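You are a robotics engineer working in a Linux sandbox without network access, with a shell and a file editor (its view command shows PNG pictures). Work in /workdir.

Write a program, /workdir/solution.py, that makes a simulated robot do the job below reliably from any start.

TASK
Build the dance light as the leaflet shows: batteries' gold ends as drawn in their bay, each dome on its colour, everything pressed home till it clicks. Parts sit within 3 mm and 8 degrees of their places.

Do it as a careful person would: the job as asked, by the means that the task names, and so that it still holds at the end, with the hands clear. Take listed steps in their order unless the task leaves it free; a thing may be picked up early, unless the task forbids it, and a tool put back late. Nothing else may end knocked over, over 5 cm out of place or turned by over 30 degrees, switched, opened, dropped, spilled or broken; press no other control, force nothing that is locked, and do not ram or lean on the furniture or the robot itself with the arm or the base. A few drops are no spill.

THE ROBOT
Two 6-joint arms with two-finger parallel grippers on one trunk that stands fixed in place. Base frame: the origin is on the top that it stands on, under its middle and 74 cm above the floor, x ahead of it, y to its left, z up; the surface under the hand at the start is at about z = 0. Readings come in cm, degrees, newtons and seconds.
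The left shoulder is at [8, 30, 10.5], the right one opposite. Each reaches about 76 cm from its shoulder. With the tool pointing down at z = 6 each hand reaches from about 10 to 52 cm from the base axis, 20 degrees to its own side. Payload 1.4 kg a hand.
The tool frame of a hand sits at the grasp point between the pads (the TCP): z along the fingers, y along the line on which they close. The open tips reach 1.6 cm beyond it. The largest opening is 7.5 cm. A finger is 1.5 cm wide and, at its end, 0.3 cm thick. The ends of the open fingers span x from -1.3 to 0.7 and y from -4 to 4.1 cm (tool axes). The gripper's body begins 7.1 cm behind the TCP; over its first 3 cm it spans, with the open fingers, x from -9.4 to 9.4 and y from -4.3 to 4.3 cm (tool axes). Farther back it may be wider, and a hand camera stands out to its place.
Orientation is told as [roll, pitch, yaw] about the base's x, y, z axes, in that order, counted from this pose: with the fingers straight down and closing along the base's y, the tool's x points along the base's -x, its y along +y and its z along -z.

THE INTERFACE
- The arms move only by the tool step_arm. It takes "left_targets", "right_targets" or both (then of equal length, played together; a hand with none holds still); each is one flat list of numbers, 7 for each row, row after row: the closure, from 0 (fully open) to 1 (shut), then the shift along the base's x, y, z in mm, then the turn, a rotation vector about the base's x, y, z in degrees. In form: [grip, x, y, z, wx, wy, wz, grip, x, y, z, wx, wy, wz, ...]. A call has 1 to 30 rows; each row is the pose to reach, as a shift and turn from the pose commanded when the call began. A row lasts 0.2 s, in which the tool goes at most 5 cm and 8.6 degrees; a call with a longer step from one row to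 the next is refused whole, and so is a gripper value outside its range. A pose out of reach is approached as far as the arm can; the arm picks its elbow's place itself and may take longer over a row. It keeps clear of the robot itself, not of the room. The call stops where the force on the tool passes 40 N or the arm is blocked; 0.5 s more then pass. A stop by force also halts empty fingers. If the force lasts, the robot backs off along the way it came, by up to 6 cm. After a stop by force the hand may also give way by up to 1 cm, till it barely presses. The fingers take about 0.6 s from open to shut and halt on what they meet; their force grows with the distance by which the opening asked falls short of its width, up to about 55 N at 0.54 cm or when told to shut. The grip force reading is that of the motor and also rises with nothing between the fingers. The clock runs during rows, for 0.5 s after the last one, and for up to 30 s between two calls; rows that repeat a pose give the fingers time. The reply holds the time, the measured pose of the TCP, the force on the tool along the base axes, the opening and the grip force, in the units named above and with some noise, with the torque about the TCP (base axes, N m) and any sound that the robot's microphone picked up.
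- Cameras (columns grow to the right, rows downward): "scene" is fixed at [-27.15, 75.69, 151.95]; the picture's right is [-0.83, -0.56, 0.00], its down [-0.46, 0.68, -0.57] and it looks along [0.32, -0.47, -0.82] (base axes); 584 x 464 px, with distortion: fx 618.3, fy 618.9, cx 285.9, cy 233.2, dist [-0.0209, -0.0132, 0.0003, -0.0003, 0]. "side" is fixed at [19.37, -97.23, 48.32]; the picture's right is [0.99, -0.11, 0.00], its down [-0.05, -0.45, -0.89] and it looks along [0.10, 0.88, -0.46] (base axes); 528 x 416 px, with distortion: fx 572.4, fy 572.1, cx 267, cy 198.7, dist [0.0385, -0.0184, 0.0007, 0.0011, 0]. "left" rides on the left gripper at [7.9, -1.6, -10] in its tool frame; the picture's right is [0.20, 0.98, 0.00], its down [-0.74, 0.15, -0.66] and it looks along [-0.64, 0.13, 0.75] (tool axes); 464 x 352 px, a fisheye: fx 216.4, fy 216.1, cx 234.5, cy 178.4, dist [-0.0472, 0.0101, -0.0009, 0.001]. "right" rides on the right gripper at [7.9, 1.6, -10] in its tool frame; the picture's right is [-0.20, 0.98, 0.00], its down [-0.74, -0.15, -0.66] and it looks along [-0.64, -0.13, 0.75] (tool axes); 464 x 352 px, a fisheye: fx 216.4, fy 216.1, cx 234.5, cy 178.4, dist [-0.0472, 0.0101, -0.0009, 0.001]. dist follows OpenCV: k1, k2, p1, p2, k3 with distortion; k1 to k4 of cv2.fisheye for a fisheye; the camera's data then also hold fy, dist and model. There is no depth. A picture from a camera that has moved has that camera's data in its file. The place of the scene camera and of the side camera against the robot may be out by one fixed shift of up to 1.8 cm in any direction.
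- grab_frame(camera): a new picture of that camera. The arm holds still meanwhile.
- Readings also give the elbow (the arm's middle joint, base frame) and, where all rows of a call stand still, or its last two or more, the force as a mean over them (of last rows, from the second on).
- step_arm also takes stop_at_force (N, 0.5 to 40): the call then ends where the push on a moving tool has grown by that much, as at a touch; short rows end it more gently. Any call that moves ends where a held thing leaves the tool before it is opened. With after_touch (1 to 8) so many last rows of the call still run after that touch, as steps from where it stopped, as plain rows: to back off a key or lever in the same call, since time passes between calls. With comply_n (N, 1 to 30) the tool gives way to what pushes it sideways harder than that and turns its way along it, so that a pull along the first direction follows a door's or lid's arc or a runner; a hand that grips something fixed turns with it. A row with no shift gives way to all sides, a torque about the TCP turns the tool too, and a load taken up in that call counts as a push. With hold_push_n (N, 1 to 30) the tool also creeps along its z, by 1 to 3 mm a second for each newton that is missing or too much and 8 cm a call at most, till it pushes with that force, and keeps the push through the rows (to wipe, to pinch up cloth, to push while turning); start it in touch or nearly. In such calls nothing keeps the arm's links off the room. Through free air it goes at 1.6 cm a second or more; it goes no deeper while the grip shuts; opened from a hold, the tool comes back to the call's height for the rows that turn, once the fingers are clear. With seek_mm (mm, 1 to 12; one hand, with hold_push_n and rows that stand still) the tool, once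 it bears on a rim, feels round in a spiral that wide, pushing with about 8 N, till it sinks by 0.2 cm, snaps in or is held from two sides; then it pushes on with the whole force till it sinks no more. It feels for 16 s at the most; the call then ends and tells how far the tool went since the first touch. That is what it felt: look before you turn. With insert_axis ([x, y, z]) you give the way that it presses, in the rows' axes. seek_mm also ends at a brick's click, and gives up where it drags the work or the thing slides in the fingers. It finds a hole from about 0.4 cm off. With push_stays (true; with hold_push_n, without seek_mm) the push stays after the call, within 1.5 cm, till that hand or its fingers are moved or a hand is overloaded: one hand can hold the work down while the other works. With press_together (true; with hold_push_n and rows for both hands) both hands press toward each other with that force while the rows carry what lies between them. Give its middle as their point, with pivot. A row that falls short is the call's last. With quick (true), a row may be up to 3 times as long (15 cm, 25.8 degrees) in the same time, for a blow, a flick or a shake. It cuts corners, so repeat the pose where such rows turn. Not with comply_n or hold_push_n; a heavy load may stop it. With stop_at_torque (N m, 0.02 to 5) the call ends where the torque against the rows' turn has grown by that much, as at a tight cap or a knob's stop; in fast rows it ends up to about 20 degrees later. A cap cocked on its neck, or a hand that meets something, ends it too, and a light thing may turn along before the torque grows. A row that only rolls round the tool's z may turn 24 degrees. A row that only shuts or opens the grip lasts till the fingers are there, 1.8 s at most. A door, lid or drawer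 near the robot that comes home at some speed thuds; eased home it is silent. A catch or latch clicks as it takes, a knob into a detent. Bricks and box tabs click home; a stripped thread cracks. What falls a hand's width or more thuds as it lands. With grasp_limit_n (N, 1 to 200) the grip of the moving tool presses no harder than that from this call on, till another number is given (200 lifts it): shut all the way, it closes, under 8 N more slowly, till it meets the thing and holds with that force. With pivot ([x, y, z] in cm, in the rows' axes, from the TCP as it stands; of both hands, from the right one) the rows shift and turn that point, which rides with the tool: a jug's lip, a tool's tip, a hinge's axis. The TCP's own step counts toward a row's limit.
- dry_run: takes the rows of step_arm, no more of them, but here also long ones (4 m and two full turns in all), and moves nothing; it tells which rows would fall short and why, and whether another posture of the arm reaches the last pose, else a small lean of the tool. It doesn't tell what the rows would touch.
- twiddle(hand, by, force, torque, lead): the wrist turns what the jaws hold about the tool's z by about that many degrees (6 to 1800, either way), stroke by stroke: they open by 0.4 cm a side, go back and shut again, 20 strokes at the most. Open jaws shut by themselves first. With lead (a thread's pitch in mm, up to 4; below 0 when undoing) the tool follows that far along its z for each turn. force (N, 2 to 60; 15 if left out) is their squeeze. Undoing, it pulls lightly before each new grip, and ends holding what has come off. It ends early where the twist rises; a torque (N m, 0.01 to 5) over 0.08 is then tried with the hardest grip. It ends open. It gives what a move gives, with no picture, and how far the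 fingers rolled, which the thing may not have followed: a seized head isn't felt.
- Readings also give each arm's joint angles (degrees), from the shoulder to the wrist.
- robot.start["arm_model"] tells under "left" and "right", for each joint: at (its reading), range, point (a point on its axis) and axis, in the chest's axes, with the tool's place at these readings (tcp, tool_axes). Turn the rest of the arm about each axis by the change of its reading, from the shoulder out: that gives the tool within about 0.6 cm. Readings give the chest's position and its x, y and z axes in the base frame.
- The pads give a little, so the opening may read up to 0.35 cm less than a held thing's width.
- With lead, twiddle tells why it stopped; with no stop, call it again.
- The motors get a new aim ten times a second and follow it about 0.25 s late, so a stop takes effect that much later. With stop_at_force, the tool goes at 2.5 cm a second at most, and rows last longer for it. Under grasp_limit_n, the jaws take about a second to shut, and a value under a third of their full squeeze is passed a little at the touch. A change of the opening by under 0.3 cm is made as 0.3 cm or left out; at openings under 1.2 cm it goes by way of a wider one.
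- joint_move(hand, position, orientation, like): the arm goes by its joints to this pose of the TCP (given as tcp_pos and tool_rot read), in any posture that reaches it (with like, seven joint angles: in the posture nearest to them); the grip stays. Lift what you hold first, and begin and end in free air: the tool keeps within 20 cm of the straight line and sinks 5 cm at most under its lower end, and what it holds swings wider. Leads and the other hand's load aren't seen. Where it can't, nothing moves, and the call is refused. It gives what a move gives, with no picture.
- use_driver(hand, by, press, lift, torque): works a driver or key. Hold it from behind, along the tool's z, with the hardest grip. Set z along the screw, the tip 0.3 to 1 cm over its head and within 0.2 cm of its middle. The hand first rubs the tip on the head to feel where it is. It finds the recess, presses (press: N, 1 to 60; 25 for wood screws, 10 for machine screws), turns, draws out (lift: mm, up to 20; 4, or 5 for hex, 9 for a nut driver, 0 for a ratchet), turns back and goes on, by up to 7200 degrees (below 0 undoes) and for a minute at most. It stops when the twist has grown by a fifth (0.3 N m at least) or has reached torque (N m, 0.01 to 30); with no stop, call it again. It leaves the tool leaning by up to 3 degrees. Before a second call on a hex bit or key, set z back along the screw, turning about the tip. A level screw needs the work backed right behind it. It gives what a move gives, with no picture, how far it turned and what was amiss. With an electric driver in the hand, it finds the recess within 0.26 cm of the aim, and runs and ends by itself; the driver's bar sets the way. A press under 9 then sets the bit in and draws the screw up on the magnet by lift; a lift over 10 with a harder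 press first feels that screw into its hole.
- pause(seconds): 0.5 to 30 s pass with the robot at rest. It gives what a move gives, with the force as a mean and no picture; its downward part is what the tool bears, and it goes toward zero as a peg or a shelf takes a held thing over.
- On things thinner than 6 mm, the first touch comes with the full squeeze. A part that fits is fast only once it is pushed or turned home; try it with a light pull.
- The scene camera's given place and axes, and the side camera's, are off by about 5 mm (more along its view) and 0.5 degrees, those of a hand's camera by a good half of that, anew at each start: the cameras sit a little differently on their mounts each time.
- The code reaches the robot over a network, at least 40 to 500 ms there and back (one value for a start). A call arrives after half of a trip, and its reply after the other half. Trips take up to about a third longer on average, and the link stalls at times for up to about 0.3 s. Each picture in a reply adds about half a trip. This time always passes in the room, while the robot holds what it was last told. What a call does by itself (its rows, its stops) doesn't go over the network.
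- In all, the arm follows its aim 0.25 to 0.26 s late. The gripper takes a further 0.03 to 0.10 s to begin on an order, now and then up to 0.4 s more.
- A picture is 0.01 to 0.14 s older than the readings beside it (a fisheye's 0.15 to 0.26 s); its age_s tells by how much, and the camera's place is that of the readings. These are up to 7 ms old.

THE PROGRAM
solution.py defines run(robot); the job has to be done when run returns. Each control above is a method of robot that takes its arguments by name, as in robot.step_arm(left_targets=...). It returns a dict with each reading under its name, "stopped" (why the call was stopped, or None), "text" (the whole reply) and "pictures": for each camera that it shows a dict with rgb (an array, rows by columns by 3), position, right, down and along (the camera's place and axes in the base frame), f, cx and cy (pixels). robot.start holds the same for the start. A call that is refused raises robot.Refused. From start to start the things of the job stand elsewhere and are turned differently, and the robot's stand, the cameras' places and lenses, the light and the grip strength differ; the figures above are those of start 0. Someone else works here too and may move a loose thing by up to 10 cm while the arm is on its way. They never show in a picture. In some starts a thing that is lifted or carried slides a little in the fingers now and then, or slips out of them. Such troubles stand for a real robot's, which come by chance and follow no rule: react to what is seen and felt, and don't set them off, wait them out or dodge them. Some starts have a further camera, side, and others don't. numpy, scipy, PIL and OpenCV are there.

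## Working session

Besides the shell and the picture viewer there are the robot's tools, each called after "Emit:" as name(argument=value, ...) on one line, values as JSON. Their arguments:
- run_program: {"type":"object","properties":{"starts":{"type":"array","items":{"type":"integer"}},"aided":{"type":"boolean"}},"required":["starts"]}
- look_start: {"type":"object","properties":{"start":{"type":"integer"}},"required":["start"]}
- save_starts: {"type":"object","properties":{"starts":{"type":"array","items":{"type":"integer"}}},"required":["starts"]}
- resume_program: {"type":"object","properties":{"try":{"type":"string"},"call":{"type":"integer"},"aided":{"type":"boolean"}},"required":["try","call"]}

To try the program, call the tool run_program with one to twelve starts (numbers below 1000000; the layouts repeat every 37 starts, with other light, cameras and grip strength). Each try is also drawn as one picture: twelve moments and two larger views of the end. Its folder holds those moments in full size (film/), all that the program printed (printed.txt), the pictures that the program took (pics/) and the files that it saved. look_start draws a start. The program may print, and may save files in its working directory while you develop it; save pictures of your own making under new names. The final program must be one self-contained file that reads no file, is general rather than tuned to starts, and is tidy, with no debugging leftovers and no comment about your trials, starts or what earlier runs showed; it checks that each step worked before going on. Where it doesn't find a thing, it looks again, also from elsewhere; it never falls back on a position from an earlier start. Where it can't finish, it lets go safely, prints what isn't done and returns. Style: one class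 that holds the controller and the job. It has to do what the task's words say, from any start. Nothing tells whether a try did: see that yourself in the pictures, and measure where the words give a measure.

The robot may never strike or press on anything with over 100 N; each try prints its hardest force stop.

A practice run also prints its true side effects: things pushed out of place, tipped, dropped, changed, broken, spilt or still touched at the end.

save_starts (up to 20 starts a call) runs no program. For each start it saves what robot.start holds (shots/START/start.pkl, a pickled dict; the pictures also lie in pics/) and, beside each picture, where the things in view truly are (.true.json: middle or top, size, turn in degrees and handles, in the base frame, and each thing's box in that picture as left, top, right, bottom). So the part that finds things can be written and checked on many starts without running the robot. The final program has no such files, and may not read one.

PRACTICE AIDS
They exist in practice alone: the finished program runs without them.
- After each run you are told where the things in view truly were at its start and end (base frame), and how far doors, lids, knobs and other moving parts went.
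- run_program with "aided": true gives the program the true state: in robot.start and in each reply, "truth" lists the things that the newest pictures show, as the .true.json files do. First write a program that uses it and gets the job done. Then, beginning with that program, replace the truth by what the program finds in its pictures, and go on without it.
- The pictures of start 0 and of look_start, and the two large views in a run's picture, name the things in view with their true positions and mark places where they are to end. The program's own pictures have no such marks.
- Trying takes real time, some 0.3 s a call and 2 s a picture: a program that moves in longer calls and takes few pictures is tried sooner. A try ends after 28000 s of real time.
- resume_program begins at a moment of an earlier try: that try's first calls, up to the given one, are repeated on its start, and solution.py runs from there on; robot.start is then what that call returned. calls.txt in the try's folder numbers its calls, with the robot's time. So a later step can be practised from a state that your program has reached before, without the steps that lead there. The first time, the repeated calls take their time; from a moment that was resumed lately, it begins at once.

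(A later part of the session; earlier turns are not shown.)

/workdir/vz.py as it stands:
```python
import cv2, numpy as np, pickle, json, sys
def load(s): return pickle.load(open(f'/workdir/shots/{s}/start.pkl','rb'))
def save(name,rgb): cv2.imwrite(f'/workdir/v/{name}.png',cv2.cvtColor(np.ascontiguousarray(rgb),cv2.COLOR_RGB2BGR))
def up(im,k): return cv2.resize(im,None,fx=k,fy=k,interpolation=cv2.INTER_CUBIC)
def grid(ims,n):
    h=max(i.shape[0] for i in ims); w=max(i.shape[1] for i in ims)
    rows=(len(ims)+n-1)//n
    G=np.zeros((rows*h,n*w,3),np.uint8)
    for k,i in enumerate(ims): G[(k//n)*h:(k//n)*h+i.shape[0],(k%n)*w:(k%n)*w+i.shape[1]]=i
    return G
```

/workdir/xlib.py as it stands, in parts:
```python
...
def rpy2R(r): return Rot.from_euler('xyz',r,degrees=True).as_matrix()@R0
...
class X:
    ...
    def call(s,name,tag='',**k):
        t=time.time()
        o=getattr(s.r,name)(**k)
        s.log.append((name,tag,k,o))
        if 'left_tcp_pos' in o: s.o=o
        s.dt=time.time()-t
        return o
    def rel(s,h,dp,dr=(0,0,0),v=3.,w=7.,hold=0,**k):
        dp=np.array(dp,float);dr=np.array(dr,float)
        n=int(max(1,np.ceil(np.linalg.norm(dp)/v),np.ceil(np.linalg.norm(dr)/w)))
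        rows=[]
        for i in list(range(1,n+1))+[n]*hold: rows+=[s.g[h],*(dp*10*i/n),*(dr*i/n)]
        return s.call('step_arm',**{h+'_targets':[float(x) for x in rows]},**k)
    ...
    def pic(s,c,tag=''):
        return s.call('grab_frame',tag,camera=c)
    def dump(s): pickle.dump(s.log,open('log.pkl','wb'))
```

Emit:
run_program(starts=[0], aided=true)

```text
start 0: the program ran to its end; ended at 31 s after 34 calls; force stops 0; side effects: none; picture: runs/003_start0/film.png
truly, at the start (base frame, cm): dance light base middle [34.9, -7.5, 2.6], turned -81.0 degrees; battery middle [25.5, 18.2, 2.1], turned -90.0 degrees; battery middle [25.5, 12.6, 2.1], turned -90.0 degrees; battery cover middle [28.0, 26.0, 1.7], turned -90.0 degrees; led bulb middle [43.5, 31.8, 0.7], turned 43.0 degrees; led bulb middle [33.0, 6.8, 0.7], turned 37.0 degrees; led bulb middle [43.1, 24.3, 1.5], turned -114.0 degrees; led bulb middle [46.8, 12.7, 1.5], turned 122.0 degrees; led bulb middle [51.3, 30.4, 0.7], turned 56.0 degrees; led bulb middle [32.0, 14.0, 1.5], turned 119.0 degrees; red dome middle [45.2, -50.8, 1.4], turned -161.0 degrees; orange dome middle [15.4, -27.4, 1.4], turned -179.0 degrees; yellow dome middle [29.5, -41.7, 2.2], turned 66.0 degrees; green dome middle [17.0, -32.8, 1.4], turned 65.0 degrees; blue dome middle [30.5, -27.8, 2.5], turned -90.0 degrees; purple dome middle [24.0, -24.6, 2.2], turned -129.0 degrees
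truly, at the end (base frame, cm): dance light base middle [34.9, -7.5, 2.6], turned -81.0 degrees; battery middle [25.5, 18.2, 2.1], turned -90.0 degrees; battery middle [25.5, 12.6, 2.1], turned -90.0 degrees; battery cover middle [28.0, 26.0, 1.7], turned -90.0 degrees; led bulb middle [43.5, 31.8, 0.7], turned 43.0 degrees; led bulb middle [33.0, 6.8, 0.7], turned 37.0 degrees; led bulb middle [43.1, 24.3, 1.5], turned -114.0 degrees; led bulb middle [46.8, 12.7, 1.5], turned 122.0 degrees; led bulb middle [51.3, 30.4, 0.7], turned 56.0 degrees; led bulb middle [32.0, 14.0, 1.5], turned 119.0 degrees; red dome middle [45.2, -50.8, 1.4], turned -161.0 degrees; orange dome middle [15.4, -27.4, 1.4], turned -179.0 degrees; yellow dome middle [29.5, -41.7, 2.2], turned 66.0 degrees; green dome middle [17.0, -32.8, 1.4], turned 65.0 degrees; blue dome middle [30.5, -27.8, 2.5], turned -90.0 degrees; purple dome middle [24.0, -24.6, 2.2], turned -129.0 degrees
eys(['stopped', 'text', 'taken', 'truth', 'pictures']) 1.2031793594360352
 t=5.1 dt=0.9 l [51.84, 8.1, 17.54] [0.8, -55.6, -0.5] F [-2.5, 1.2, -1.8] w 7.5 0.0 q [32.5, 17.8, 0.0, 86.8, 24.6, 116.7, 19.6]  []
 t=6.8 dt=1.1 l [54.88, 7.78, 25.13] [0.4, -54.6, -0.5] F [-3.8, 2.5, -2.8] w 7.5 0.1 q [30.4, 29.1, 0.0, 52.7, 47.7, 114.4, 18.5]  []
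 t=8.7 dt=1.1 l [55.14, 1.26, 25.01] [-0.5, -54.9, -0.5] F [-2.4, 3.3, -1.7] w 7.5 0.1 q [36.8, 47.5, 0.0, 20.6, 62.8, 118.5, 22.8]  []
 t=9.9 dt=0.7 l [55.19, 1.22, 25.05] [-0.6, -55.0, -0.3] F [-0.2, 0.8, -0.8] w 7.5 0.0 q [36.9, 48.4, 0.0, 18.8, 63.6, 118.6, 22.9]  []
 t=12.0 dt=1.2 l [49.68, -8.99, 17.57] [0.8, -54.4, -0.7] F [-3.9, 4.3, -3.2] w 7.5 0.0 q [50.1, 51.6, 0.0, 30.1, 56.7, 128.8, 34.6]  []
 t=13.9 dt=1.1 l [50.2, -0.2, 17.32] [1.1, -54.3, 0.1] F [2.9, -3.4, 2.1] w 7.5 0.1 q [42.6, 29.0, 0.0, 69.8, 36.3, 124.4, 28.6]  []
 t=16.2 dt=1.4 l [42.4, -1.05, 16.08] [-0.8, -22.6, 0.2] F [0.1, -1.6, 1.4] w 7.5 0.1 q [42.1, 47.5, 0.0, 28.4, 86.6, 104.4, 39.9]  []
 t=17.1 dt=0.7 l [42.15, -0.97, 15.93] [-0.8, -21.6, 0.2] F [-0.9, -0.2, 0.9] w 7.5 0.1 q [42.0, 47.7, 0.0, 28.1, 87.3, 103.7, 40.1]  []
 t=18.0 dt=0.6 l [41.92, -0.99, 15.72] [-0.8, -20.6, 0.3] F [-1.3, 0.7, 0.4] w 7.5 0.0 q [42.0, 48.1, 0.0, 27.8, 88.0, 103.1, 40.3]  []
 t=19.3 dt=0.7 l [41.6, -0.92, 14.97] [-0.7, -18.7, 0.1] F [1.1, -0.4, 0.3] w 7.5 0.0 q [41.7, 48.0, 0.0, 29.5, 87.8, 101.8, 40.2]  []
 t=20.2 dt=0.6 l [41.42, -0.74, 14.65] [-0.7, -17.5, 0.3] F [-1.7, 0.9, -0.7] w 7.5 0.1 q [41.4, 48.1, 0.0, 30.0, 88.2, 101.0, 40.3]  []
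 t=21.5 dt=0.6 l [41.33, -0.88, 14.59] [-1.1, -17.1, 0.3] F [0.2, -0.7, 0.0] w 7.5 0.0 q [41.4, 48.1, 0.0, 30.2, 88.0, 100.4, 40.3]  []
 t=22.5 dt=0.8 l [41.19, -0.85, 13.85] [-0.4, -16.4, 0.0] F [1.5, -2.7, 0.7] w 7.5 0.0 q [41.5, 48.1, 0.0, 32.0, 87.2, 100.5, 40.3]  []
 t=24.7 dt=1.4 l [34.07, 13.86, 11.99] [-0.2, 0.3, 0.7] F [2.9, -2.1, 0.9] w 7.5 0.1 q [26.2, 20.1, 0.0, 82.0, 78.0, 89.7, 26.9]  []
 t=26.1 dt=0.8 l [32.97, 14.04, 6.26] [-0.2, 0.2, 0.2] F [1.5, -0.4, 1.2] w 7.5 0.1 q [26.8, 18.9, 0.0, 96.8, 64.4, 89.7, 27.0]  []
 t=27.0 dt=0.5 l [32.87, 13.96, 5.96] [-0.2, 0.1, 0.0] F [1.1, 0.1, 0.4] w 7.5 0.0 q [27.0, 18.9, 0.0, 97.5, 63.7, 89.8, 27.0]  []
 t=28.7 dt=0.9 l [28.17, 19.75, 6.99] [-0.2, -0.1, -0.1] F [1.5, -0.7, 0.1] w 7.5 0.1 q [21.0, 4.0, 0.0, 113.1, 62.7, 89.8, 20.9]  []
 t=29.6 dt=0.8 l [28.04, 19.96, 7.0] [-0.1, -0.2, 0.0] F [2.4, -0.4, -0.7] w 7.5 0.0 q [20.8, 3.6, 0.0, 113.5, 62.7, 90.0, 20.8]  []
```

```bash
cd /workdir; ls -R runs/003_start0 | head -70; head -30 runs/003_start0/printed.txt | cut -c1-700; head -5 runs/003_start0/calls.txt | cut -c1-300
```

```text
runs/003_start0:
calls.txt
film
film.png
log.pkl
pics
printed.txt
solution.py

runs/003_start0/film:
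00_0s.png
01_5s.png
02_5s.png
03_10s.png
04_16s.png
05_16s.png
06_22s.png
07_22s.png
08_27s.png
09_31s.png
10_31s.png
11_31s.png

runs/003_start0/pics:
000_left.json
000_left.png
000_right.json
000_right.png
000_scene.json
000_scene.png
000_side.json
000_side.png
003_left.json
003_left.png
006_left.json
006_left.png
008_left.json
008_left.png
010_left.json
010_left.png
012_left.json
012_left.png
015_left.json
015_left.png
017_left.json
017_left.png
022_left.json
022_left.png
025_left.json
025_left.png
029_left.json
029_left.png
034_left.json
034_left.png
037_left.json
037_left.png
038_side.json
038_side.png
039_scene.json
039_scene.png
/workdir/runs/003_start0 ['.link', 'solution.py', 'printed.txt'] True solution.py
['Refused', '__class__', '__delattr__', '__dict__', '__dir__', '__doc__', '__eq__', '__firstlineno__', '__format__', '__ge__', '__getattr__', '__getattribute__', '__getstate__', '__gt__', '__hash__', '__init__', '__init_subclass__', '__le__', '__lt__', '__module__', '__ne__', '__new__', '__reduce__', '__reduce_ex__', '__repr__', '__setattr__', '__sizeof__', '__static_attributes__', '__str__', '__subclasshook__', '__weakref__', '_answer', '_n', 'start']
 t=1.5 dt=0.9 l [36.13, 24.97, 21.92] [-0.4, -19.4, -0.3] F [1.0, 0.4, 1.5] w 7.5 0.1 q [9.7, 2.7, 0.0, 79.7, 78.3, 92.7, 8.8]  []
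time: 1.5
left_tcp_pos: [36.13, 24.97, 21.92]
left_tool_rot: [-0.4, -19.4, -0.3]
left_ft_force: [1.0, 0.4, 1.5]
left_torque: [0.02, 0.07, -0.05]
left_gripper_width: 7.5
left_grip_force: 0.1
left_joint angles: [9.7, 2.7, 0.0, 79.7, 78.3, 92.7, 8.8]
left_elbow: [9.2, 29.51, 36.9]
right_tcp_pos: [39.87, -29.58, 12.54]
right_tool_rot: [0.4, 1.6, 0.3]
right_ft_force: [0.3, -0.2, -0.5]
right_torque: [-0.02, -0.01, 0.0]
right_gripper_width: 7.5
right_grip_force: 0.0
right_joint angles: [0.5, 26.7, 0.0, 71.8, 83.2, 89.6, 0.2]
right_elbow: [19.79, -29.9, 34.11]
left joints allow a turn about the tool's z of: [130.0, -110.0]
chest position: [0.0, -0.0, 10.5]
chest axes: [[1.0, 0.0, 0.0], [0.0, 1.0, 0.0], [0.0, 0.0, 1.0]]
dict_keys(['stopped', 'text', 'time', 'left_tcp_pos', 'left_tool_rot', 'left_ft_force', 'left_torque', 'left_gripper_width', 'left_grip_force', 'left_joint angles', 'left_elbow', 'right_tcp_pos', 'right_tool_rot', 'right_ft_force', 'right_torque', 'right_gripper_width', 'right_grip_force', 'right_joint angles', 'right_elbow', "left joints allow a turn about the tool's z of", 'chest position', 'chest axes', 'truth', 'pictures'])
 t=3.6 dt=1.4 l [47.96, 8.1, 20.78] [-1.8, -60.9, 2.2] F [1.9, -0.1, 2.0] w 7.5 0.1 q [36.4, 7.5, 0.0, 95.8, 21.4, 121.4, 20.8]  []
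taken dict_keys(['stopped', 'text', 'taken', 'truth', 'pictures']) 1.2031793594360352
 t=5.1 dt=0.9 l [51.84, 8.1, 17.54] [0.8, -55.6, -0.5] F [-2.5, 1.2, -1.8] w 7.5 0.0 q [32.5, 17.8, 0.0, 86.8, 24.6, 116.7, 19.6]  []
 t=6.8 dt=1.1 l [54.88, 7.78, 25.13] [0.4, -54.6, -0.5] F [-3.8, 2.5, -2.8] w 7.5 0.1 q [30.4, 29.1, 0.0, 52.7, 47.7, 114.4, 18.5]  []
 t=8.7 dt=1.1 l [55.14, 1.26, 25.01] [-0.5, -54.9, -0.5] F [-2.4, 3.3, -1.7] w 7.5 0.1 q [36.8, 47.5, 0.0, 20.6, 62.8, 118.5, 22.8]  []
 t=9.9 dt=0.7 l [55.19, 1.22, 25.05] [-0.6, -55.0, -0.3] F [-0.2, 0.8, -0.8] w 7.5 0.0 q [36.9, 48.4, 0.0, 18.8, 63.6, 118.6, 22.9]  []
1 1.5 s step_arm
2 3.6 s step_arm
3 3.8 s grab_frame
4 5.1 s step_arm
5 5.3 s grab_frame
```

```bash
cd /workdir; cat >> vz.py <<'EOF'
def rd(p): return cv2.cvtColor(cv2.imread(p),cv2.COLOR_BGR2RGB)
def fl(im): return im[::-1,::-1].copy()
def lab(im,t):
    im=np.ascontiguousarray(im); cv2.putText(im,str(t),(4,18),0,0.6,(255,255,0),2); return im
EOF
python3 -c "
from vz import *
d='runs/003_start0/pics/'
save('a',grid([up(fl(rd(d+f'{n:03d}_left.png')),2) for n in (6,8,12,15)],2))
save('b',grid([up(fl(rd(d+f'{n:03d}_left.png')),2) for n in (25,29,34,37)],2))
"
```

```text
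(no output)
```

View /workdir/v/a.png

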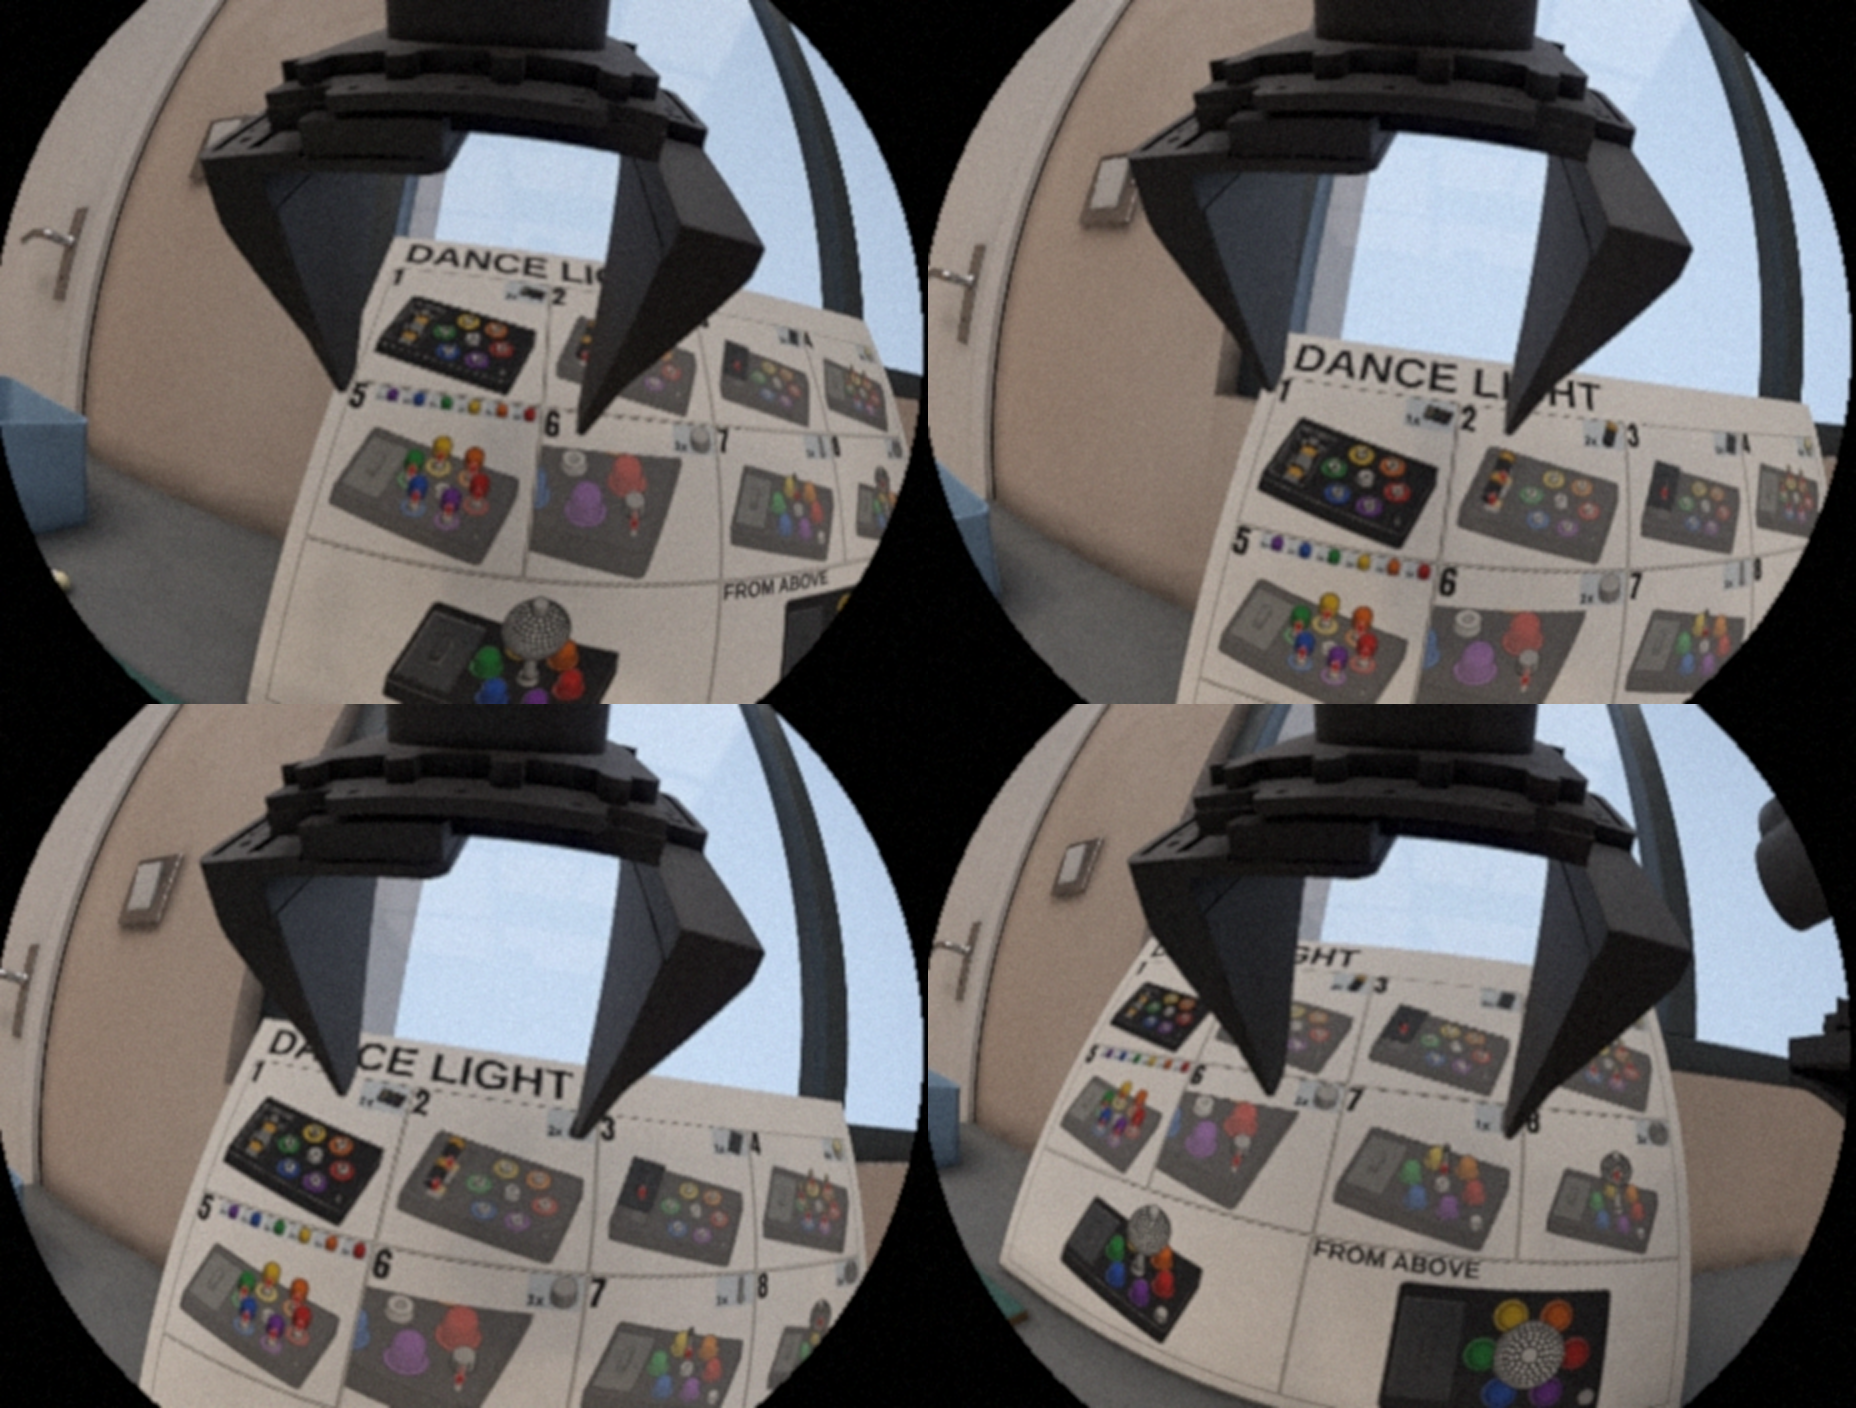

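View /workdir/v/b.png

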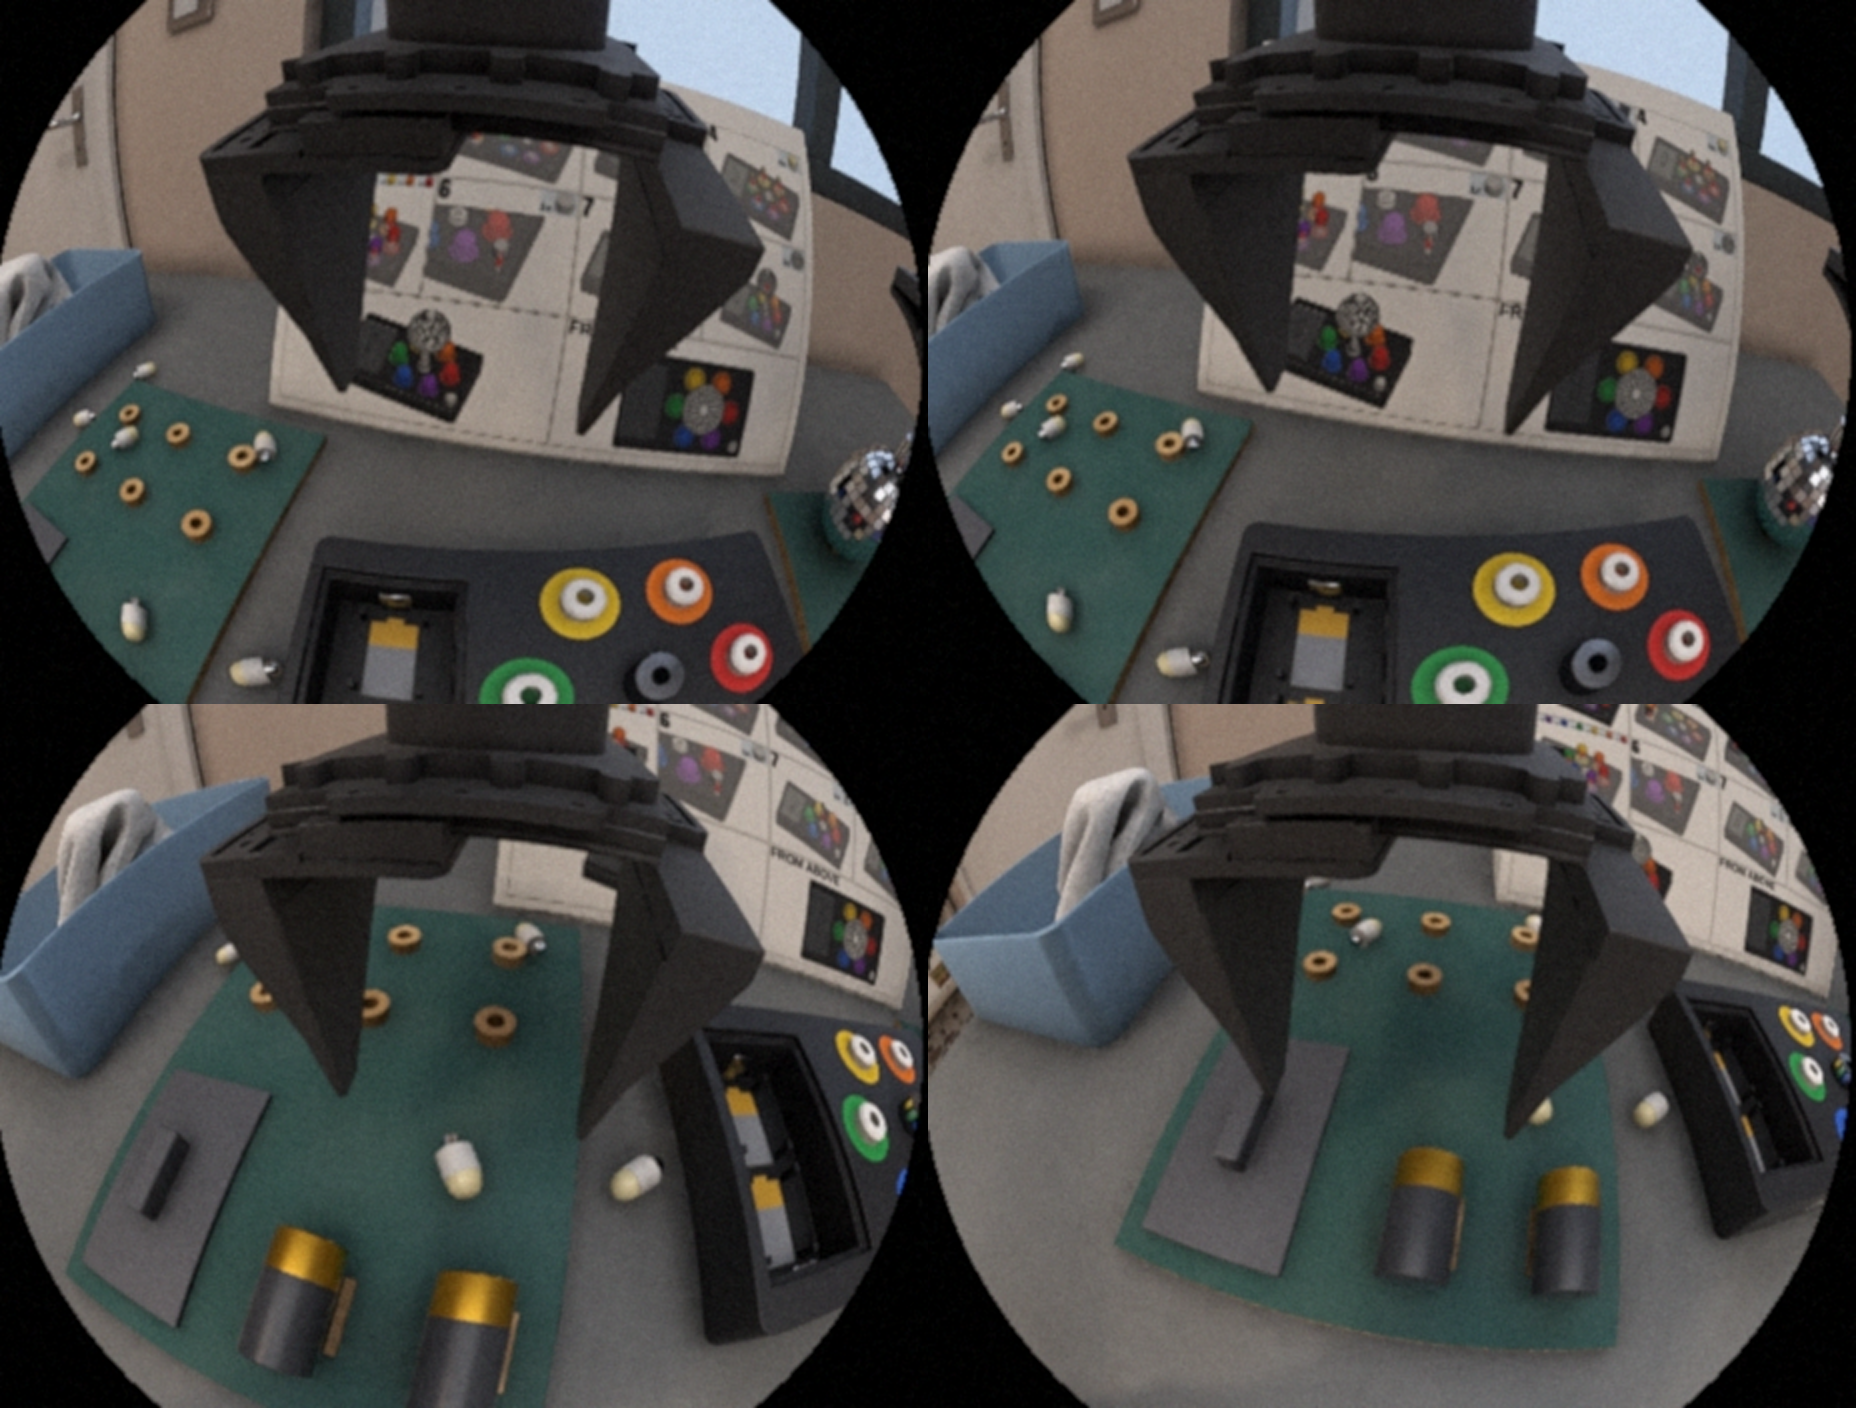

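```bash
cd /workdir
cat > kin.py <<'EOF'
import numpy as np, pickle
from scipy.spatial.transform import Rotation as Rot
from xlib import rpy2R, R2rpy
J=[0,1,3,4,5,6]
def rot(a,t):
    K=np.array([[0,-a[2],a[1]],[a[2],0,-a[0]],[-a[1],a[0],0]])
    return np.eye(3)+np.sin(t)*K+(1-np.cos(t))*K@K
class Arm:
    def __init__(s,m,chest=(0,0,10.5)):
        s.at=np.array(m['at'])[J]; s.pt=np.array(m['point'])[J]+chest; s.ax=np.array(m['axis'])[J]; s.ax/=np.linalg.norm(s.ax,axis=1)[:,None]
        s.lim=np.array(m['range'])[J]; s.tcp=np.array(m['tcp'])+chest; s.R=np.array(m['tool_axes']).T
        u,_,v=np.linalg.svd(s.R); s.R=u@v
    def fk(s,q,full=False):
        R=np.eye(3);t=np.zeros(3);P=[];A=[];Ts=[]
        for i in range(6):
            P.append(R@s.pt[i]+t);A.append(R@s.ax[i])
            r=rot(s.ax[i],np.radians(q[i]-s.at[i]))
            t=R@(s.pt[i]-r@s.pt[i])+t; R=R@r; Ts.append((R,t))
        if full: return R@s.tcp+t,R@s.R,np.array(P),np.array(A),Ts
        return R@s.tcp+t,R@s.R
    def ik(s,p,R,q0,n=30):
        q=np.array(q0,float)
        for k in range(n):
            p0,R0,P,A,_=s.fk(q,True)
            e=np.r_[p-p0,10*Rot.from_matrix(R@R0.T).as_rotvec()]
            if np.abs(e).max()<1e-3: return q,True
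            Jm=np.r_[np.cross(A,p0-P).T,10*A.T]
            d=np.degrees(Jm.T@np.linalg.solve(Jm@Jm.T+1e-2*np.eye(6),e))
            q=np.clip(q+d*min(1,25/np.abs(d).max()),s.lim[:,0],s.lim[:,1])
        return q,False
EOF
python3 -c "
from kin import *
s=pickle.load(open('shots/0/start.pkl','rb'))
A=Arm(s['arm_model']['left'])
L=pickle.load(open('runs/003_start0/log.pkl','rb'))
for n,t,k,o in L:
    if n=='step_arm':
        p,R=A.fk(np.array(o['left_joint angles'])[J])
        print(np.round(p-o['left_tcp_pos'],2),np.round(Rot.from_matrix(R@rpy2R(o['left_tool_rot']).T).as_rotvec(degrees=True),2))
        last=o
    elif 'left' in o['pictures']:
        c=o['pictures']['left'];R=rpy2R(last['left_tool_rot'])
        print('   cam',np.round(R.T@(c['position']-last['left_tcp_pos']),2),np.round(R.T@c['along'],3),np.round(R.T@c['right'],3))
np.set_printoptions(precision=3,suppress=True)
for st in (0,1,2):
  s=pickle.load(open(f'shots/{st}/start.pkl','rb'))
  for h in ('left','right'):
    A=Arm(s['arm_model'][h]); p,R,P,Ax,_=A.fk([0,0,90,0,90,0],True); print(h,p,R.ravel(),P.ravel())
    c=s['pictures'][h];R=rpy2R(s[h+'_tool_rot'])
    print('   cam',np.round(R.T@(c['position']-s[h+'_tcp_pos']),2),np.round(R.T@c['along'],3),np.round(R.T@c['right'],3),c['f'],c['cx'],c['cy'],c['dist'])
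print(Ax)
" | tail -42
```

```text
   cam [ 7.87 -1.61 -9.98] [-0.644  0.135  0.753] [ 0.203  0.979 -0.002]
[ 0.03  0.03 -0.05] [0.11 0.09 0.01]
[ 0.04 -0.02  0.02] [-0.05 -0.02  0.09]
[ 0.01 -0.02 -0.01] [-0.01 -0.04  0.  ]
   cam [  7.84  -1.61 -10.  ] [-0.644  0.133  0.753] [ 0.202  0.979 -0.001]
[0.02 0.02 0.05] [-0.06 -0.06  0.03]
[-0.    0.03  0.04] [-0.01  0.    0.03]
   cam [  7.82  -1.62 -10.02] [-0.643  0.133  0.755] [0.203 0.979 0.   ]
[-0.    0.01  0.02] [-0.06 -0.01  0.01]
[0.03 0.01 0.  ] [ 0.01 -0.02  0.03]
   cam [  7.84  -1.64 -10.01] [-0.643  0.133  0.754] [ 0.203  0.979 -0.   ]
[0.01 0.01 0.03] [-0.02 -0.08 -0.  ]
[ 0.    0.01 -0.01] [-0.02  0.02 -0.  ]
[-0.    0.05 -0.01] [ 0.07  0.07 -0.  ]
   cam [  7.85  -1.62 -10.02] [-0.643  0.133  0.755] [ 0.202  0.979 -0.001]
[-0.01  0.01 -0.01] [-0.06 -0.02 -0.  ]
[ 0.    0.   -0.01] [ 0.03  0.01 -0.  ]
   cam [  7.94  -1.64 -10.03] [-0.643  0.133  0.754] [ 0.203  0.979 -0.   ]
left [56.52  30.009 38.504] [ 0. -0.  1.  0.  1.  0. -1.  0.  0.] [ 6.    30.     6.41   8.    29.998 10.5    7.994 29.998 36.903 32.496
 30.002 42.902 39.895 30.006 46.85  43.428 30.005 42.906]
   cam [  7.85  -1.62 -10.  ] [-0.643  0.133  0.754] [ 0.203  0.979 -0.   ] 216.4 234.5 178.4 [-0.047  0.01  -0.001  0.001]
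right [ 56.531 -30.001  38.51 ] [ 0. -0.  1.  0.  1.  0. -1.  0.  0.] [  6.    -30.      6.41    8.    -29.996  10.5     8.002 -29.993  36.904
  32.498 -29.999  42.905  39.9   -30.     46.855  43.422 -30.002  42.902]
   cam [ 7.82  1.67 -9.94] [-0.643 -0.133  0.754] [-0.203  0.979 -0.001] 216.4 234.5 178.4 [-0.047  0.01  -0.001  0.001]
left [56.532 30.007 38.501] [-0. -0.  1. -0.  1.  0. -1. -0. -0.] [ 6.    30.     6.41   8.    29.996 10.5    8.001 29.994 36.901 32.5
 30.002 42.901 39.896 30.002 46.852 43.433 30.004 42.898]
   cam [  7.9   -1.63 -10.01] [-0.643  0.134  0.754] [ 0.204  0.979 -0.001] 216.4 234.5 178.4 [-0.047  0.01  -0.001  0.001]
right [ 56.532 -30.     38.513] [ 0.  0.  1. -0.  1. -0. -1. -0.  0.] [  6.    -30.      6.41    8.    -29.997  10.5     8.    -29.994  36.908
  32.497 -29.995  42.91   39.9   -29.996  46.859  43.434 -30.003  42.914]
   cam [ 7.9   1.58 -9.88] [-0.643 -0.133  0.754] [-0.203  0.979 -0.001] 216.4 234.5 178.4 [-0.047  0.01  -0.001  0.001]
left [56.526 29.997 38.51 ] [-0. -0.  1.  0.  1.  0. -1.  0. -0.] [ 6.    30.     6.41   8.    29.999 10.5    7.997 29.996 36.901 32.493
 29.994 42.902 39.892 30.    46.859 43.425 30.    42.904]
   cam [  7.9   -1.62 -10.01] [-0.643  0.132  0.755] [ 0.201  0.98  -0.001] 216.4 234.5 178.4 [-0.047  0.01  -0.001  0.001]
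right [ 56.528 -29.997  38.508] [ 0. -0.  1. -0.  1.  0. -1. -0.  0.] [  6.    -30.      6.41    8.    -29.998  10.5     8.001 -30.001  36.905
  32.492 -29.995  42.906  39.897 -29.997  46.861  43.43  -30.006  42.912]
   cam [ 7.89  1.59 -9.92] [-0.643 -0.134  0.754] [-0.203  0.979  0.001] 216.4 234.5 178.4 [-0.047  0.01  -0.001  0.001]
[[ 0.  0.  1.]
 [ 0.  1.  0.]
 [ 0.  1. -0.]
 [ 0.  1. -0.]
 [-0. -0. -1.]
 [ 1.  0.  0.]]
```

```bash
cd /workdir; cat > kin2.py <<'EOF'
import numpy as np
from scipy.spatial.transform import Rotation as Rot
SIDE={'left':1,'right':-1}
LIM=np.array([[-148,173],[-88,118],[2,175],[-88,88],[2,178],[-118,118.]])
def Rx(a):
    c,s=np.cos(np.radians(a)),np.sin(np.radians(a)); return np.array([[1,0,0],[0,c,-s],[0,s,c]])
def Ry(a):
    c,s=np.cos(np.radians(a)),np.sin(np.radians(a)); return np.array([[c,0,s],[0,1,0],[-s,0,c]])
def Rz(a):
    c,s=np.cos(np.radians(a)),np.sin(np.radians(a)); return np.array([[c,-s,0],[s,c,0],[0,0,1]])
def fk(h,q,full=False):
    s=SIDE[h]
    R1=Rz(-s*q[0]); p0=np.array([6,30.*s,10.5]); p1=p0+R1@[2,0,0]
    R2=R1@Ry(q[1]); p2=p1+R2@[0,0,26.4]
    R3=R2@Ry(q[2]-90); p3=p2+R3@[24.5,0,6]
    R4=R3@Ry(q[3]); p4=p3+R4@[7.4,0,0]
    R5=R4@Rz(s*(q[4]-90))
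    R6=R5@Rx(-s*q[5])
    p=p4+R6@[16.63,0,-4.4]; R=R6@Ry(90)
    if full: return p,R,np.array([p0,p1,p2,p3,p4,p4]),np.array([[0,0,-s],R1[:,1],R1[:,1],R1[:,1],s*R4[:,2],-s*R5[:,0]]),[R1,R2,R3,R4,R5,R6]
    return p,R
def ik(h,p,R):
    s=SIDE[h]
    w=p-R@[4.4,0,16.63]-[6,30*s,10.5]
    az=np.degrees(np.arctan2(w[1],w[0]))
    M=Rz(-az)@R@Ry(-90)
    yaw=np.degrees(np.arcsin(np.clip(M[1,0],-1,1)))
    pitch=np.degrees(np.arctan2(-M[2,0],M[0,0]))
    roll=np.degrees(np.arctan2(-M[1,2],M[1,1]))
    r=np.hypot(w[0],w[1])-2-7.4*np.cos(np.radians(pitch)); z=w[2]+7.4*np.sin(np.radians(pitch))
    a,b,d=26.4,np.hypot(24.5,6),np.hypot(r,z)
    if not abs(a-b)<d<a+b: return None
    q2=np.degrees(np.arctan2(r,z)-np.arccos((a*a+d*d-b*b)/(2*a*d)))
    q3=180-np.degrees(np.arccos((a*a+b*b-d*d)/(2*a*b)))+np.degrees(np.arctan2(6,24.5))
    return np.array([-s*az,q2,q3,pitch-(q2+q3-90),90+s*yaw,-s*roll])
def margin(q): return -99 if q is None else min((q-LIM[:,0]).min(),(LIM[:,1]-q).min())
EOF
python3 -c "
from kin import *
import kin2
np.set_printoptions(precision=2,suppress=True)
s=pickle.load(open('shots/0/start.pkl','rb'))
rng=np.random.default_rng(0)
for h in ('left','right'):
  A=Arm(s['arm_model'][h])
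  for i in range(4):
    q=np.array([0,20,80,30,90,0])+rng.uniform(-40,40,6)
    p,R=A.fk(q);p2,R2=kin2.fk(h,q); print(p-p2,np.abs(R-R2).max().round(4),kin2.ik(h,p2,R2)-q)
"
cat > solution.py <<'EOF'
import sys, os
sys.path.insert(0,'/workdir')
from xlib import *
from kin2 import *
def jgo(x,h,q1,**k):
    q0=np.array(x.o[h+'_joint angles'])[[0,1,3,4,5,6]]
    p0,R0_=fk(h,q0)
    n=int(np.ceil(max(np.abs(q1-q0).max()/4.5,1)))
    while True:
        P=[fk(h,q0+(q1-q0)*i/n) for i in range(n+1)]
        if max(np.degrees(Rot.from_matrix(a[1]@b[1].T).magnitude()) for a,b in zip(P,P[1:]))<8.3 and max(np.linalg.norm(a[0]-b[0]) for a,b in zip(P,P[1:]))<4.5: break
        n+=1
    for i in range(0,n,28):
        pa,Ra=P[i]; rows=[]
        seg=P[i+1:i+29]
        if i+28>=n: seg=seg+[seg[-1]]
        for p,R in seg: rows+=[x.g[h],*(10*(p-pa)),*Rot.from_matrix(R@Ra.T).as_rotvec(degrees=True)]
        x.call('step_arm',**{h+'_targets':[float(v) for v in rows]},**k)
def run(robot):
    x=X(robot)
    b=[t for t in robot.start['truth'] if 'base' in t['name']][0]
    C=np.array([b['centre'][0],b['centre'][1],5.2])+Rz(b['yaw'])@[3,0,0]
    rng=np.random.default_rng(1)
    park=np.array([-15,-15,70,70,90,0.])
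    for h in ('left','right'): jgo(x,h,park)
    for h in ('left','right'):
        s=SIDE[h]; az=np.degrees(np.arctan2(C[1]-30*s,C[0]-6))
        Q=[]
        while len(Q)<26:
            R=Rz(az)@Ry(-rng.uniform(-5,55))@Rx(rng.uniform(-20,20))@Rz(rng.uniform(-110,110))@R0
            p=C-R@[rng.uniform(2,6),rng.uniform(-3,3),rng.uniform(4,9)]
            q=ik(h,p,R)
            low=min((p+R@v)[2] for v in [(0,4,1.6),(0,-4,1.6),(9.4,4,-7),(9.4,-4,-7),(-9.4,4,-7),(-9.4,-4,-7)])
            if margin(q)>5 and low>9 and p[0]<45: Q.append(q)
        Q.sort(key=lambda q:q[5]+rng.uniform(-40,40))
        for i,q in enumerate(Q):
            jgo(x,h,q); x.pic(h,'big')
            if i in (6,13,20):
                for d in [(.4,0,0),(-.4,0,0),(0,.4,0),(0,-.4,0),(0,0,.4),(0,0,-.4)]:
                    x.rel(h,d,hold=1); x.pic(h,'small')
        jgo(x,h,park)
    x.pic('scene')
    x.dump()
EOF
```

```text
[-0.01  0.    0.  ] 0.0002 [ 0.  0. -0.  0.  0.  0.]
[0.   0.01 0.01] 0.0 [-0.  0. -0.  0.  0. -0.]
[-0.01  0.01  0.  ] 0.0001 [-0. -0.  0. -0. -0.  0.]
[-0.01  0.    0.  ] 0.0002 [ 0.  0. -0.  0.  0.  0.]
[ 0. -0.  0.] 0.0001 [ 0. -0.  0.  0.  0.  0.]
[0.   0.   0.01] 0.0001 [-0. -0.  0. -0.  0. -0.]
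[0.01 0.   0.  ] 0.0001 [ 0. -0.  0.  0.  0.  0.]
[ 0. -0.  0.] 0.0001 [-0. -0.  0. -0.  0. -0.]
```

Emit:
run_program(starts=[1,16,29], aided=true)

```text
start 1: the program ran to its end; ended at 194 s after 181 calls; force stops 0; side effects: none; picture: runs/004_start1/film.png
truly, at the start (base frame, cm): dance light base middle [27.4, 4.1, 2.6], turned 89.0 degrees; battery middle [25.5, 28.2, 2.1], turned -90.0 degrees; battery middle [25.5, 22.6, 2.1], turned -90.0 degrees; battery cover middle [28.0, 36.0, 1.7], turned -90.0 degrees; led bulb middle [31.4, 29.8, 1.5], turned 154.0 degrees; led bulb middle [52.4, 29.2, 0.7], turned -110.0 degrees; led bulb middle [48.2, 20.1, 1.5], turned 28.0 degrees; led bulb middle [39.2, 21.6, 1.5], turned -104.0 degrees; led bulb middle [33.0, 20.1, 1.5], turned 128.0 degrees; led bulb middle [37.9, 39.7, 1.5], turned 146.0 degrees; red dome middle [47.2, -32.8, 2.2], turned 50.0 degrees; orange dome middle [29.6, -16.3, 2.2], turned 180.0 degrees; yellow dome middle [36.7, -16.6, 2.2], turned -32.0 degrees; green dome middle [17.3, -31.0, 1.4], turned -72.0 degrees; blue dome middle [33.4, -32.0, 2.2], turned -160.0 degrees; purple dome middle [15.9, -16.0, 1.4], turned 123.0 degrees
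truly, at the end (base frame, cm): dance light base middle [27.4, 4.1, 2.6], turned 89.0 degrees; battery middle [25.5, 28.2, 2.1], turned -90.0 degrees; battery middle [25.5, 22.6, 2.1], turned -90.0 degrees; battery cover middle [28.0, 36.0, 1.7], turned -90.0 degrees; led bulb middle [31.4, 29.8, 1.5], turned 154.0 degrees; led bulb middle [52.4, 29.2, 0.7], turned -110.0 degrees; led bulb middle [48.2, 20.1, 1.5], turned 28.0 degrees; led bulb middle [39.2, 21.6, 1.5], turned -104.0 degrees; led bulb middle [33.0, 20.1, 1.5], turned 128.0 degrees; led bulb middle [37.9, 39.7, 1.5], turned 146.0 degrees; red dome middle [47.2, -32.8, 2.2], turned 50.0 degrees; orange dome middle [29.6, -16.3, 2.2], turned 180.0 degrees; yellow dome middle [36.7, -16.6, 2.2], turned -32.0 degrees; green dome middle [17.3, -31.0, 1.4], turned -72.0 degrees; blue dome middle [33.4, -32.0, 2.2], turned -160.0 degrees; purple dome middle [15.9, -16.0, 1.4], turned 123.0 degrees

start 16: the program ran to its end; ended at 239 s after 181 calls; force stops 0; side effects: none; picture: runs/004_start16/film.png
truly, at the start (base frame, cm): dance light base middle [29.8, 1.9, 2.6], turned -13.0 degrees; battery middle [25.5, 28.2, 2.1], turned -90.0 degrees; battery middle [25.5, 22.6, 2.1], turned -90.0 degrees; battery cover middle [28.0, 36.0, 1.7], turned -90.0 degrees; led bulb middle [50.9, 35.3, 0.9], turned 24.0 degrees; led bulb middle [43.0, 39.5, 1.5], turned 124.0 degrees; led bulb middle [30.4, 26.6, 1.5], turned -123.0 degrees; led bulb middle [38.7, 28.1, 1.5], turned 111.0 degrees; led bulb middle [40.1, 17.8, 0.7], turned -101.0 degrees; led bulb middle [49.0, 26.4, 1.5], turned -123.0 degrees; red dome middle [30.8, -40.3, 1.4], turned -93.0 degrees; orange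 dome middle [19.0, -25.6, 1.4], turned 95.0 degrees; yellow dome middle [44.8, -41.6, 1.4], turned 118.0 degrees; green dome middle [23.9, -19.6, 2.2], turned -54.0 degrees; blue dome middle [43.6, -29.0, 2.2], turned -59.0 degrees; purple dome middle [12.3, -14.5, 1.4], turned -180.0 degrees
truly, at the end (base frame, cm): dance light base middle [29.8, 1.9, 2.6], turned -13.0 degrees; battery middle [25.5, 28.2, 2.1], turned -90.0 degrees; battery middle [25.5, 22.6, 2.1], turned -90.0 degrees; battery cover middle [28.0, 36.0, 1.7], turned -90.0 degrees; led bulb middle [50.9, 35.3, 0.9], turned 24.0 degrees; led bulb middle [43.0, 39.5, 1.5], turned 124.0 degrees; led bulb middle [30.4, 26.6, 1.5], turned -123.0 degrees; led bulb middle [38.7, 28.1, 1.5], turned 111.0 degrees; led bulb middle [40.1, 17.8, 0.7], turned -101.0 degrees; led bulb middle [49.0, 26.4, 1.5], turned -123.0 degrees; red dome middle [30.8, -40.3, 1.4], turned -93.0 degrees; orange dome middle [19.0, -25.6, 1.4], turned 95.0 degrees; yellow dome middle [44.8, -41.6, 1.4], turned 118.0 degrees; green dome middle [23.9, -19.6, 2.2], turned -54.0 degrees; blue dome middle [43.6, -29.0, 2.2], turned -59.0 degrees; purple dome middle [12.3, -14.5, 1.4], turned -180.0 degrees

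start 29: the program ran to its end; ended at 275 s after 181 calls; force stops 0; side effects: none; picture: runs/004_start29/film.png
truly, at the start (base frame, cm): dance light base middle [26.8, 1.4, 2.6], turned -83.0 degrees; battery middle [25.5, 28.2, 2.1], turned -90.0 degrees; battery middle [25.5, 22.6, 2.1], turned -90.0 degrees; battery cover middle [28.0, 36.0, 1.7], turned -90.0 degrees; led bulb middle [34.4, 28.4, 1.5], turned 93.0 degrees; led bulb middle [47.9, 22.8, 1.5], turned 103.0 degrees; led bulb middle [31.6, 24.7, 1.5], turned -160.0 degrees; led bulb middle [42.2, 22.8, 1.5], turned 69.0 degrees; led bulb middle [35.3, 21.9, 1.5], turned 108.0 degrees; led bulb middle [35.5, 41.4, 0.9], turned 138.0 degrees; red dome middle [38.8, -17.8, 2.2], turned -132.0 degrees; orange dome middle [16.2, -27.1, 1.4], turned 25.0 degrees; yellow dome middle [45.4, -30.0, 2.2], turned -42.0 degrees; green dome middle [23.0, -23.9, 2.2], turned -47.0 degrees; blue dome middle [34.2, -26.7, 2.2], turned 123.0 degrees; purple dome middle [16.3, -16.8, 1.4], turned 95.0 degrees
truly, at the end (base frame, cm): dance light base middle [26.8, 1.4, 2.6], turned -83.0 degrees; battery middle [25.5, 28.2, 2.1], turned -90.0 degrees; battery middle [25.5, 22.6, 2.1], turned -90.0 degrees; battery cover middle [28.0, 36.0, 1.7], turned -90.0 degrees; led bulb middle [34.4, 28.4, 1.5], turned 93.0 degrees; led bulb middle [47.9, 22.8, 1.5], turned 103.0 degrees; led bulb middle [31.6, 24.7, 1.5], turned -160.0 degrees; led bulb middle [42.2, 22.8, 1.5], turned 69.0 degrees; led bulb middle [35.3, 21.9, 1.5], turned 108.0 degrees; led bulb middle [35.5, 41.4, 0.9], turned 138.0 degrees; red dome middle [38.8, -17.8, 2.2], turned -132.0 degrees; orange dome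 middle [16.2, -27.1, 1.4], turned 25.0 degrees; yellow dome middle [45.4, -30.0, 2.2], turned -42.0 degrees; green dome middle [23.0, -23.9, 2.2], turned -47.0 degrees; blue dome middle [34.2, -26.7, 2.2], turned 123.0 degrees; purple dome middle [16.3, -16.8, 1.4], turned 95.0 degrees
```

```bash
cd /workdir; ls -la --time-style=full-iso runs/*/solution.py runs/*/log.pkl
```

```text
-rw-r--r-- 1 agent agent  7481822 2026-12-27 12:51:53.778894971 +0000 runs/003_start0/log.pkl
-rw-r--r-- 1 agent agent     1050 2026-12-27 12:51:19.559291342 +0000 runs/003_start0/solution.py
-rw-r--r-- 1 agent agent 44609231 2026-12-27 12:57:32.262906637 +0000 runs/004_start1/log.pkl
-rw-r--r-- 1 agent agent     1912 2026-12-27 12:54:40.184562875 +0000 runs/004_start1/solution.py
-rw-r--r-- 1 agent agent 44613835 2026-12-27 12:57:50.382907261 +0000 runs/004_start16/log.pkl
-rw-r--r-- 1 agent agent     1912 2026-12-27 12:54:41.185419414 +0000 runs/004_start16/solution.py
-rw-r--r-- 1 agent agent 44610044 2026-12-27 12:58:10.166907943 +0000 runs/004_start29/log.pkl
-rw-r--r-- 1 agent agent     1912 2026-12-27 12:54:41.575587935 +0000 runs/004_start29/solution.py
```

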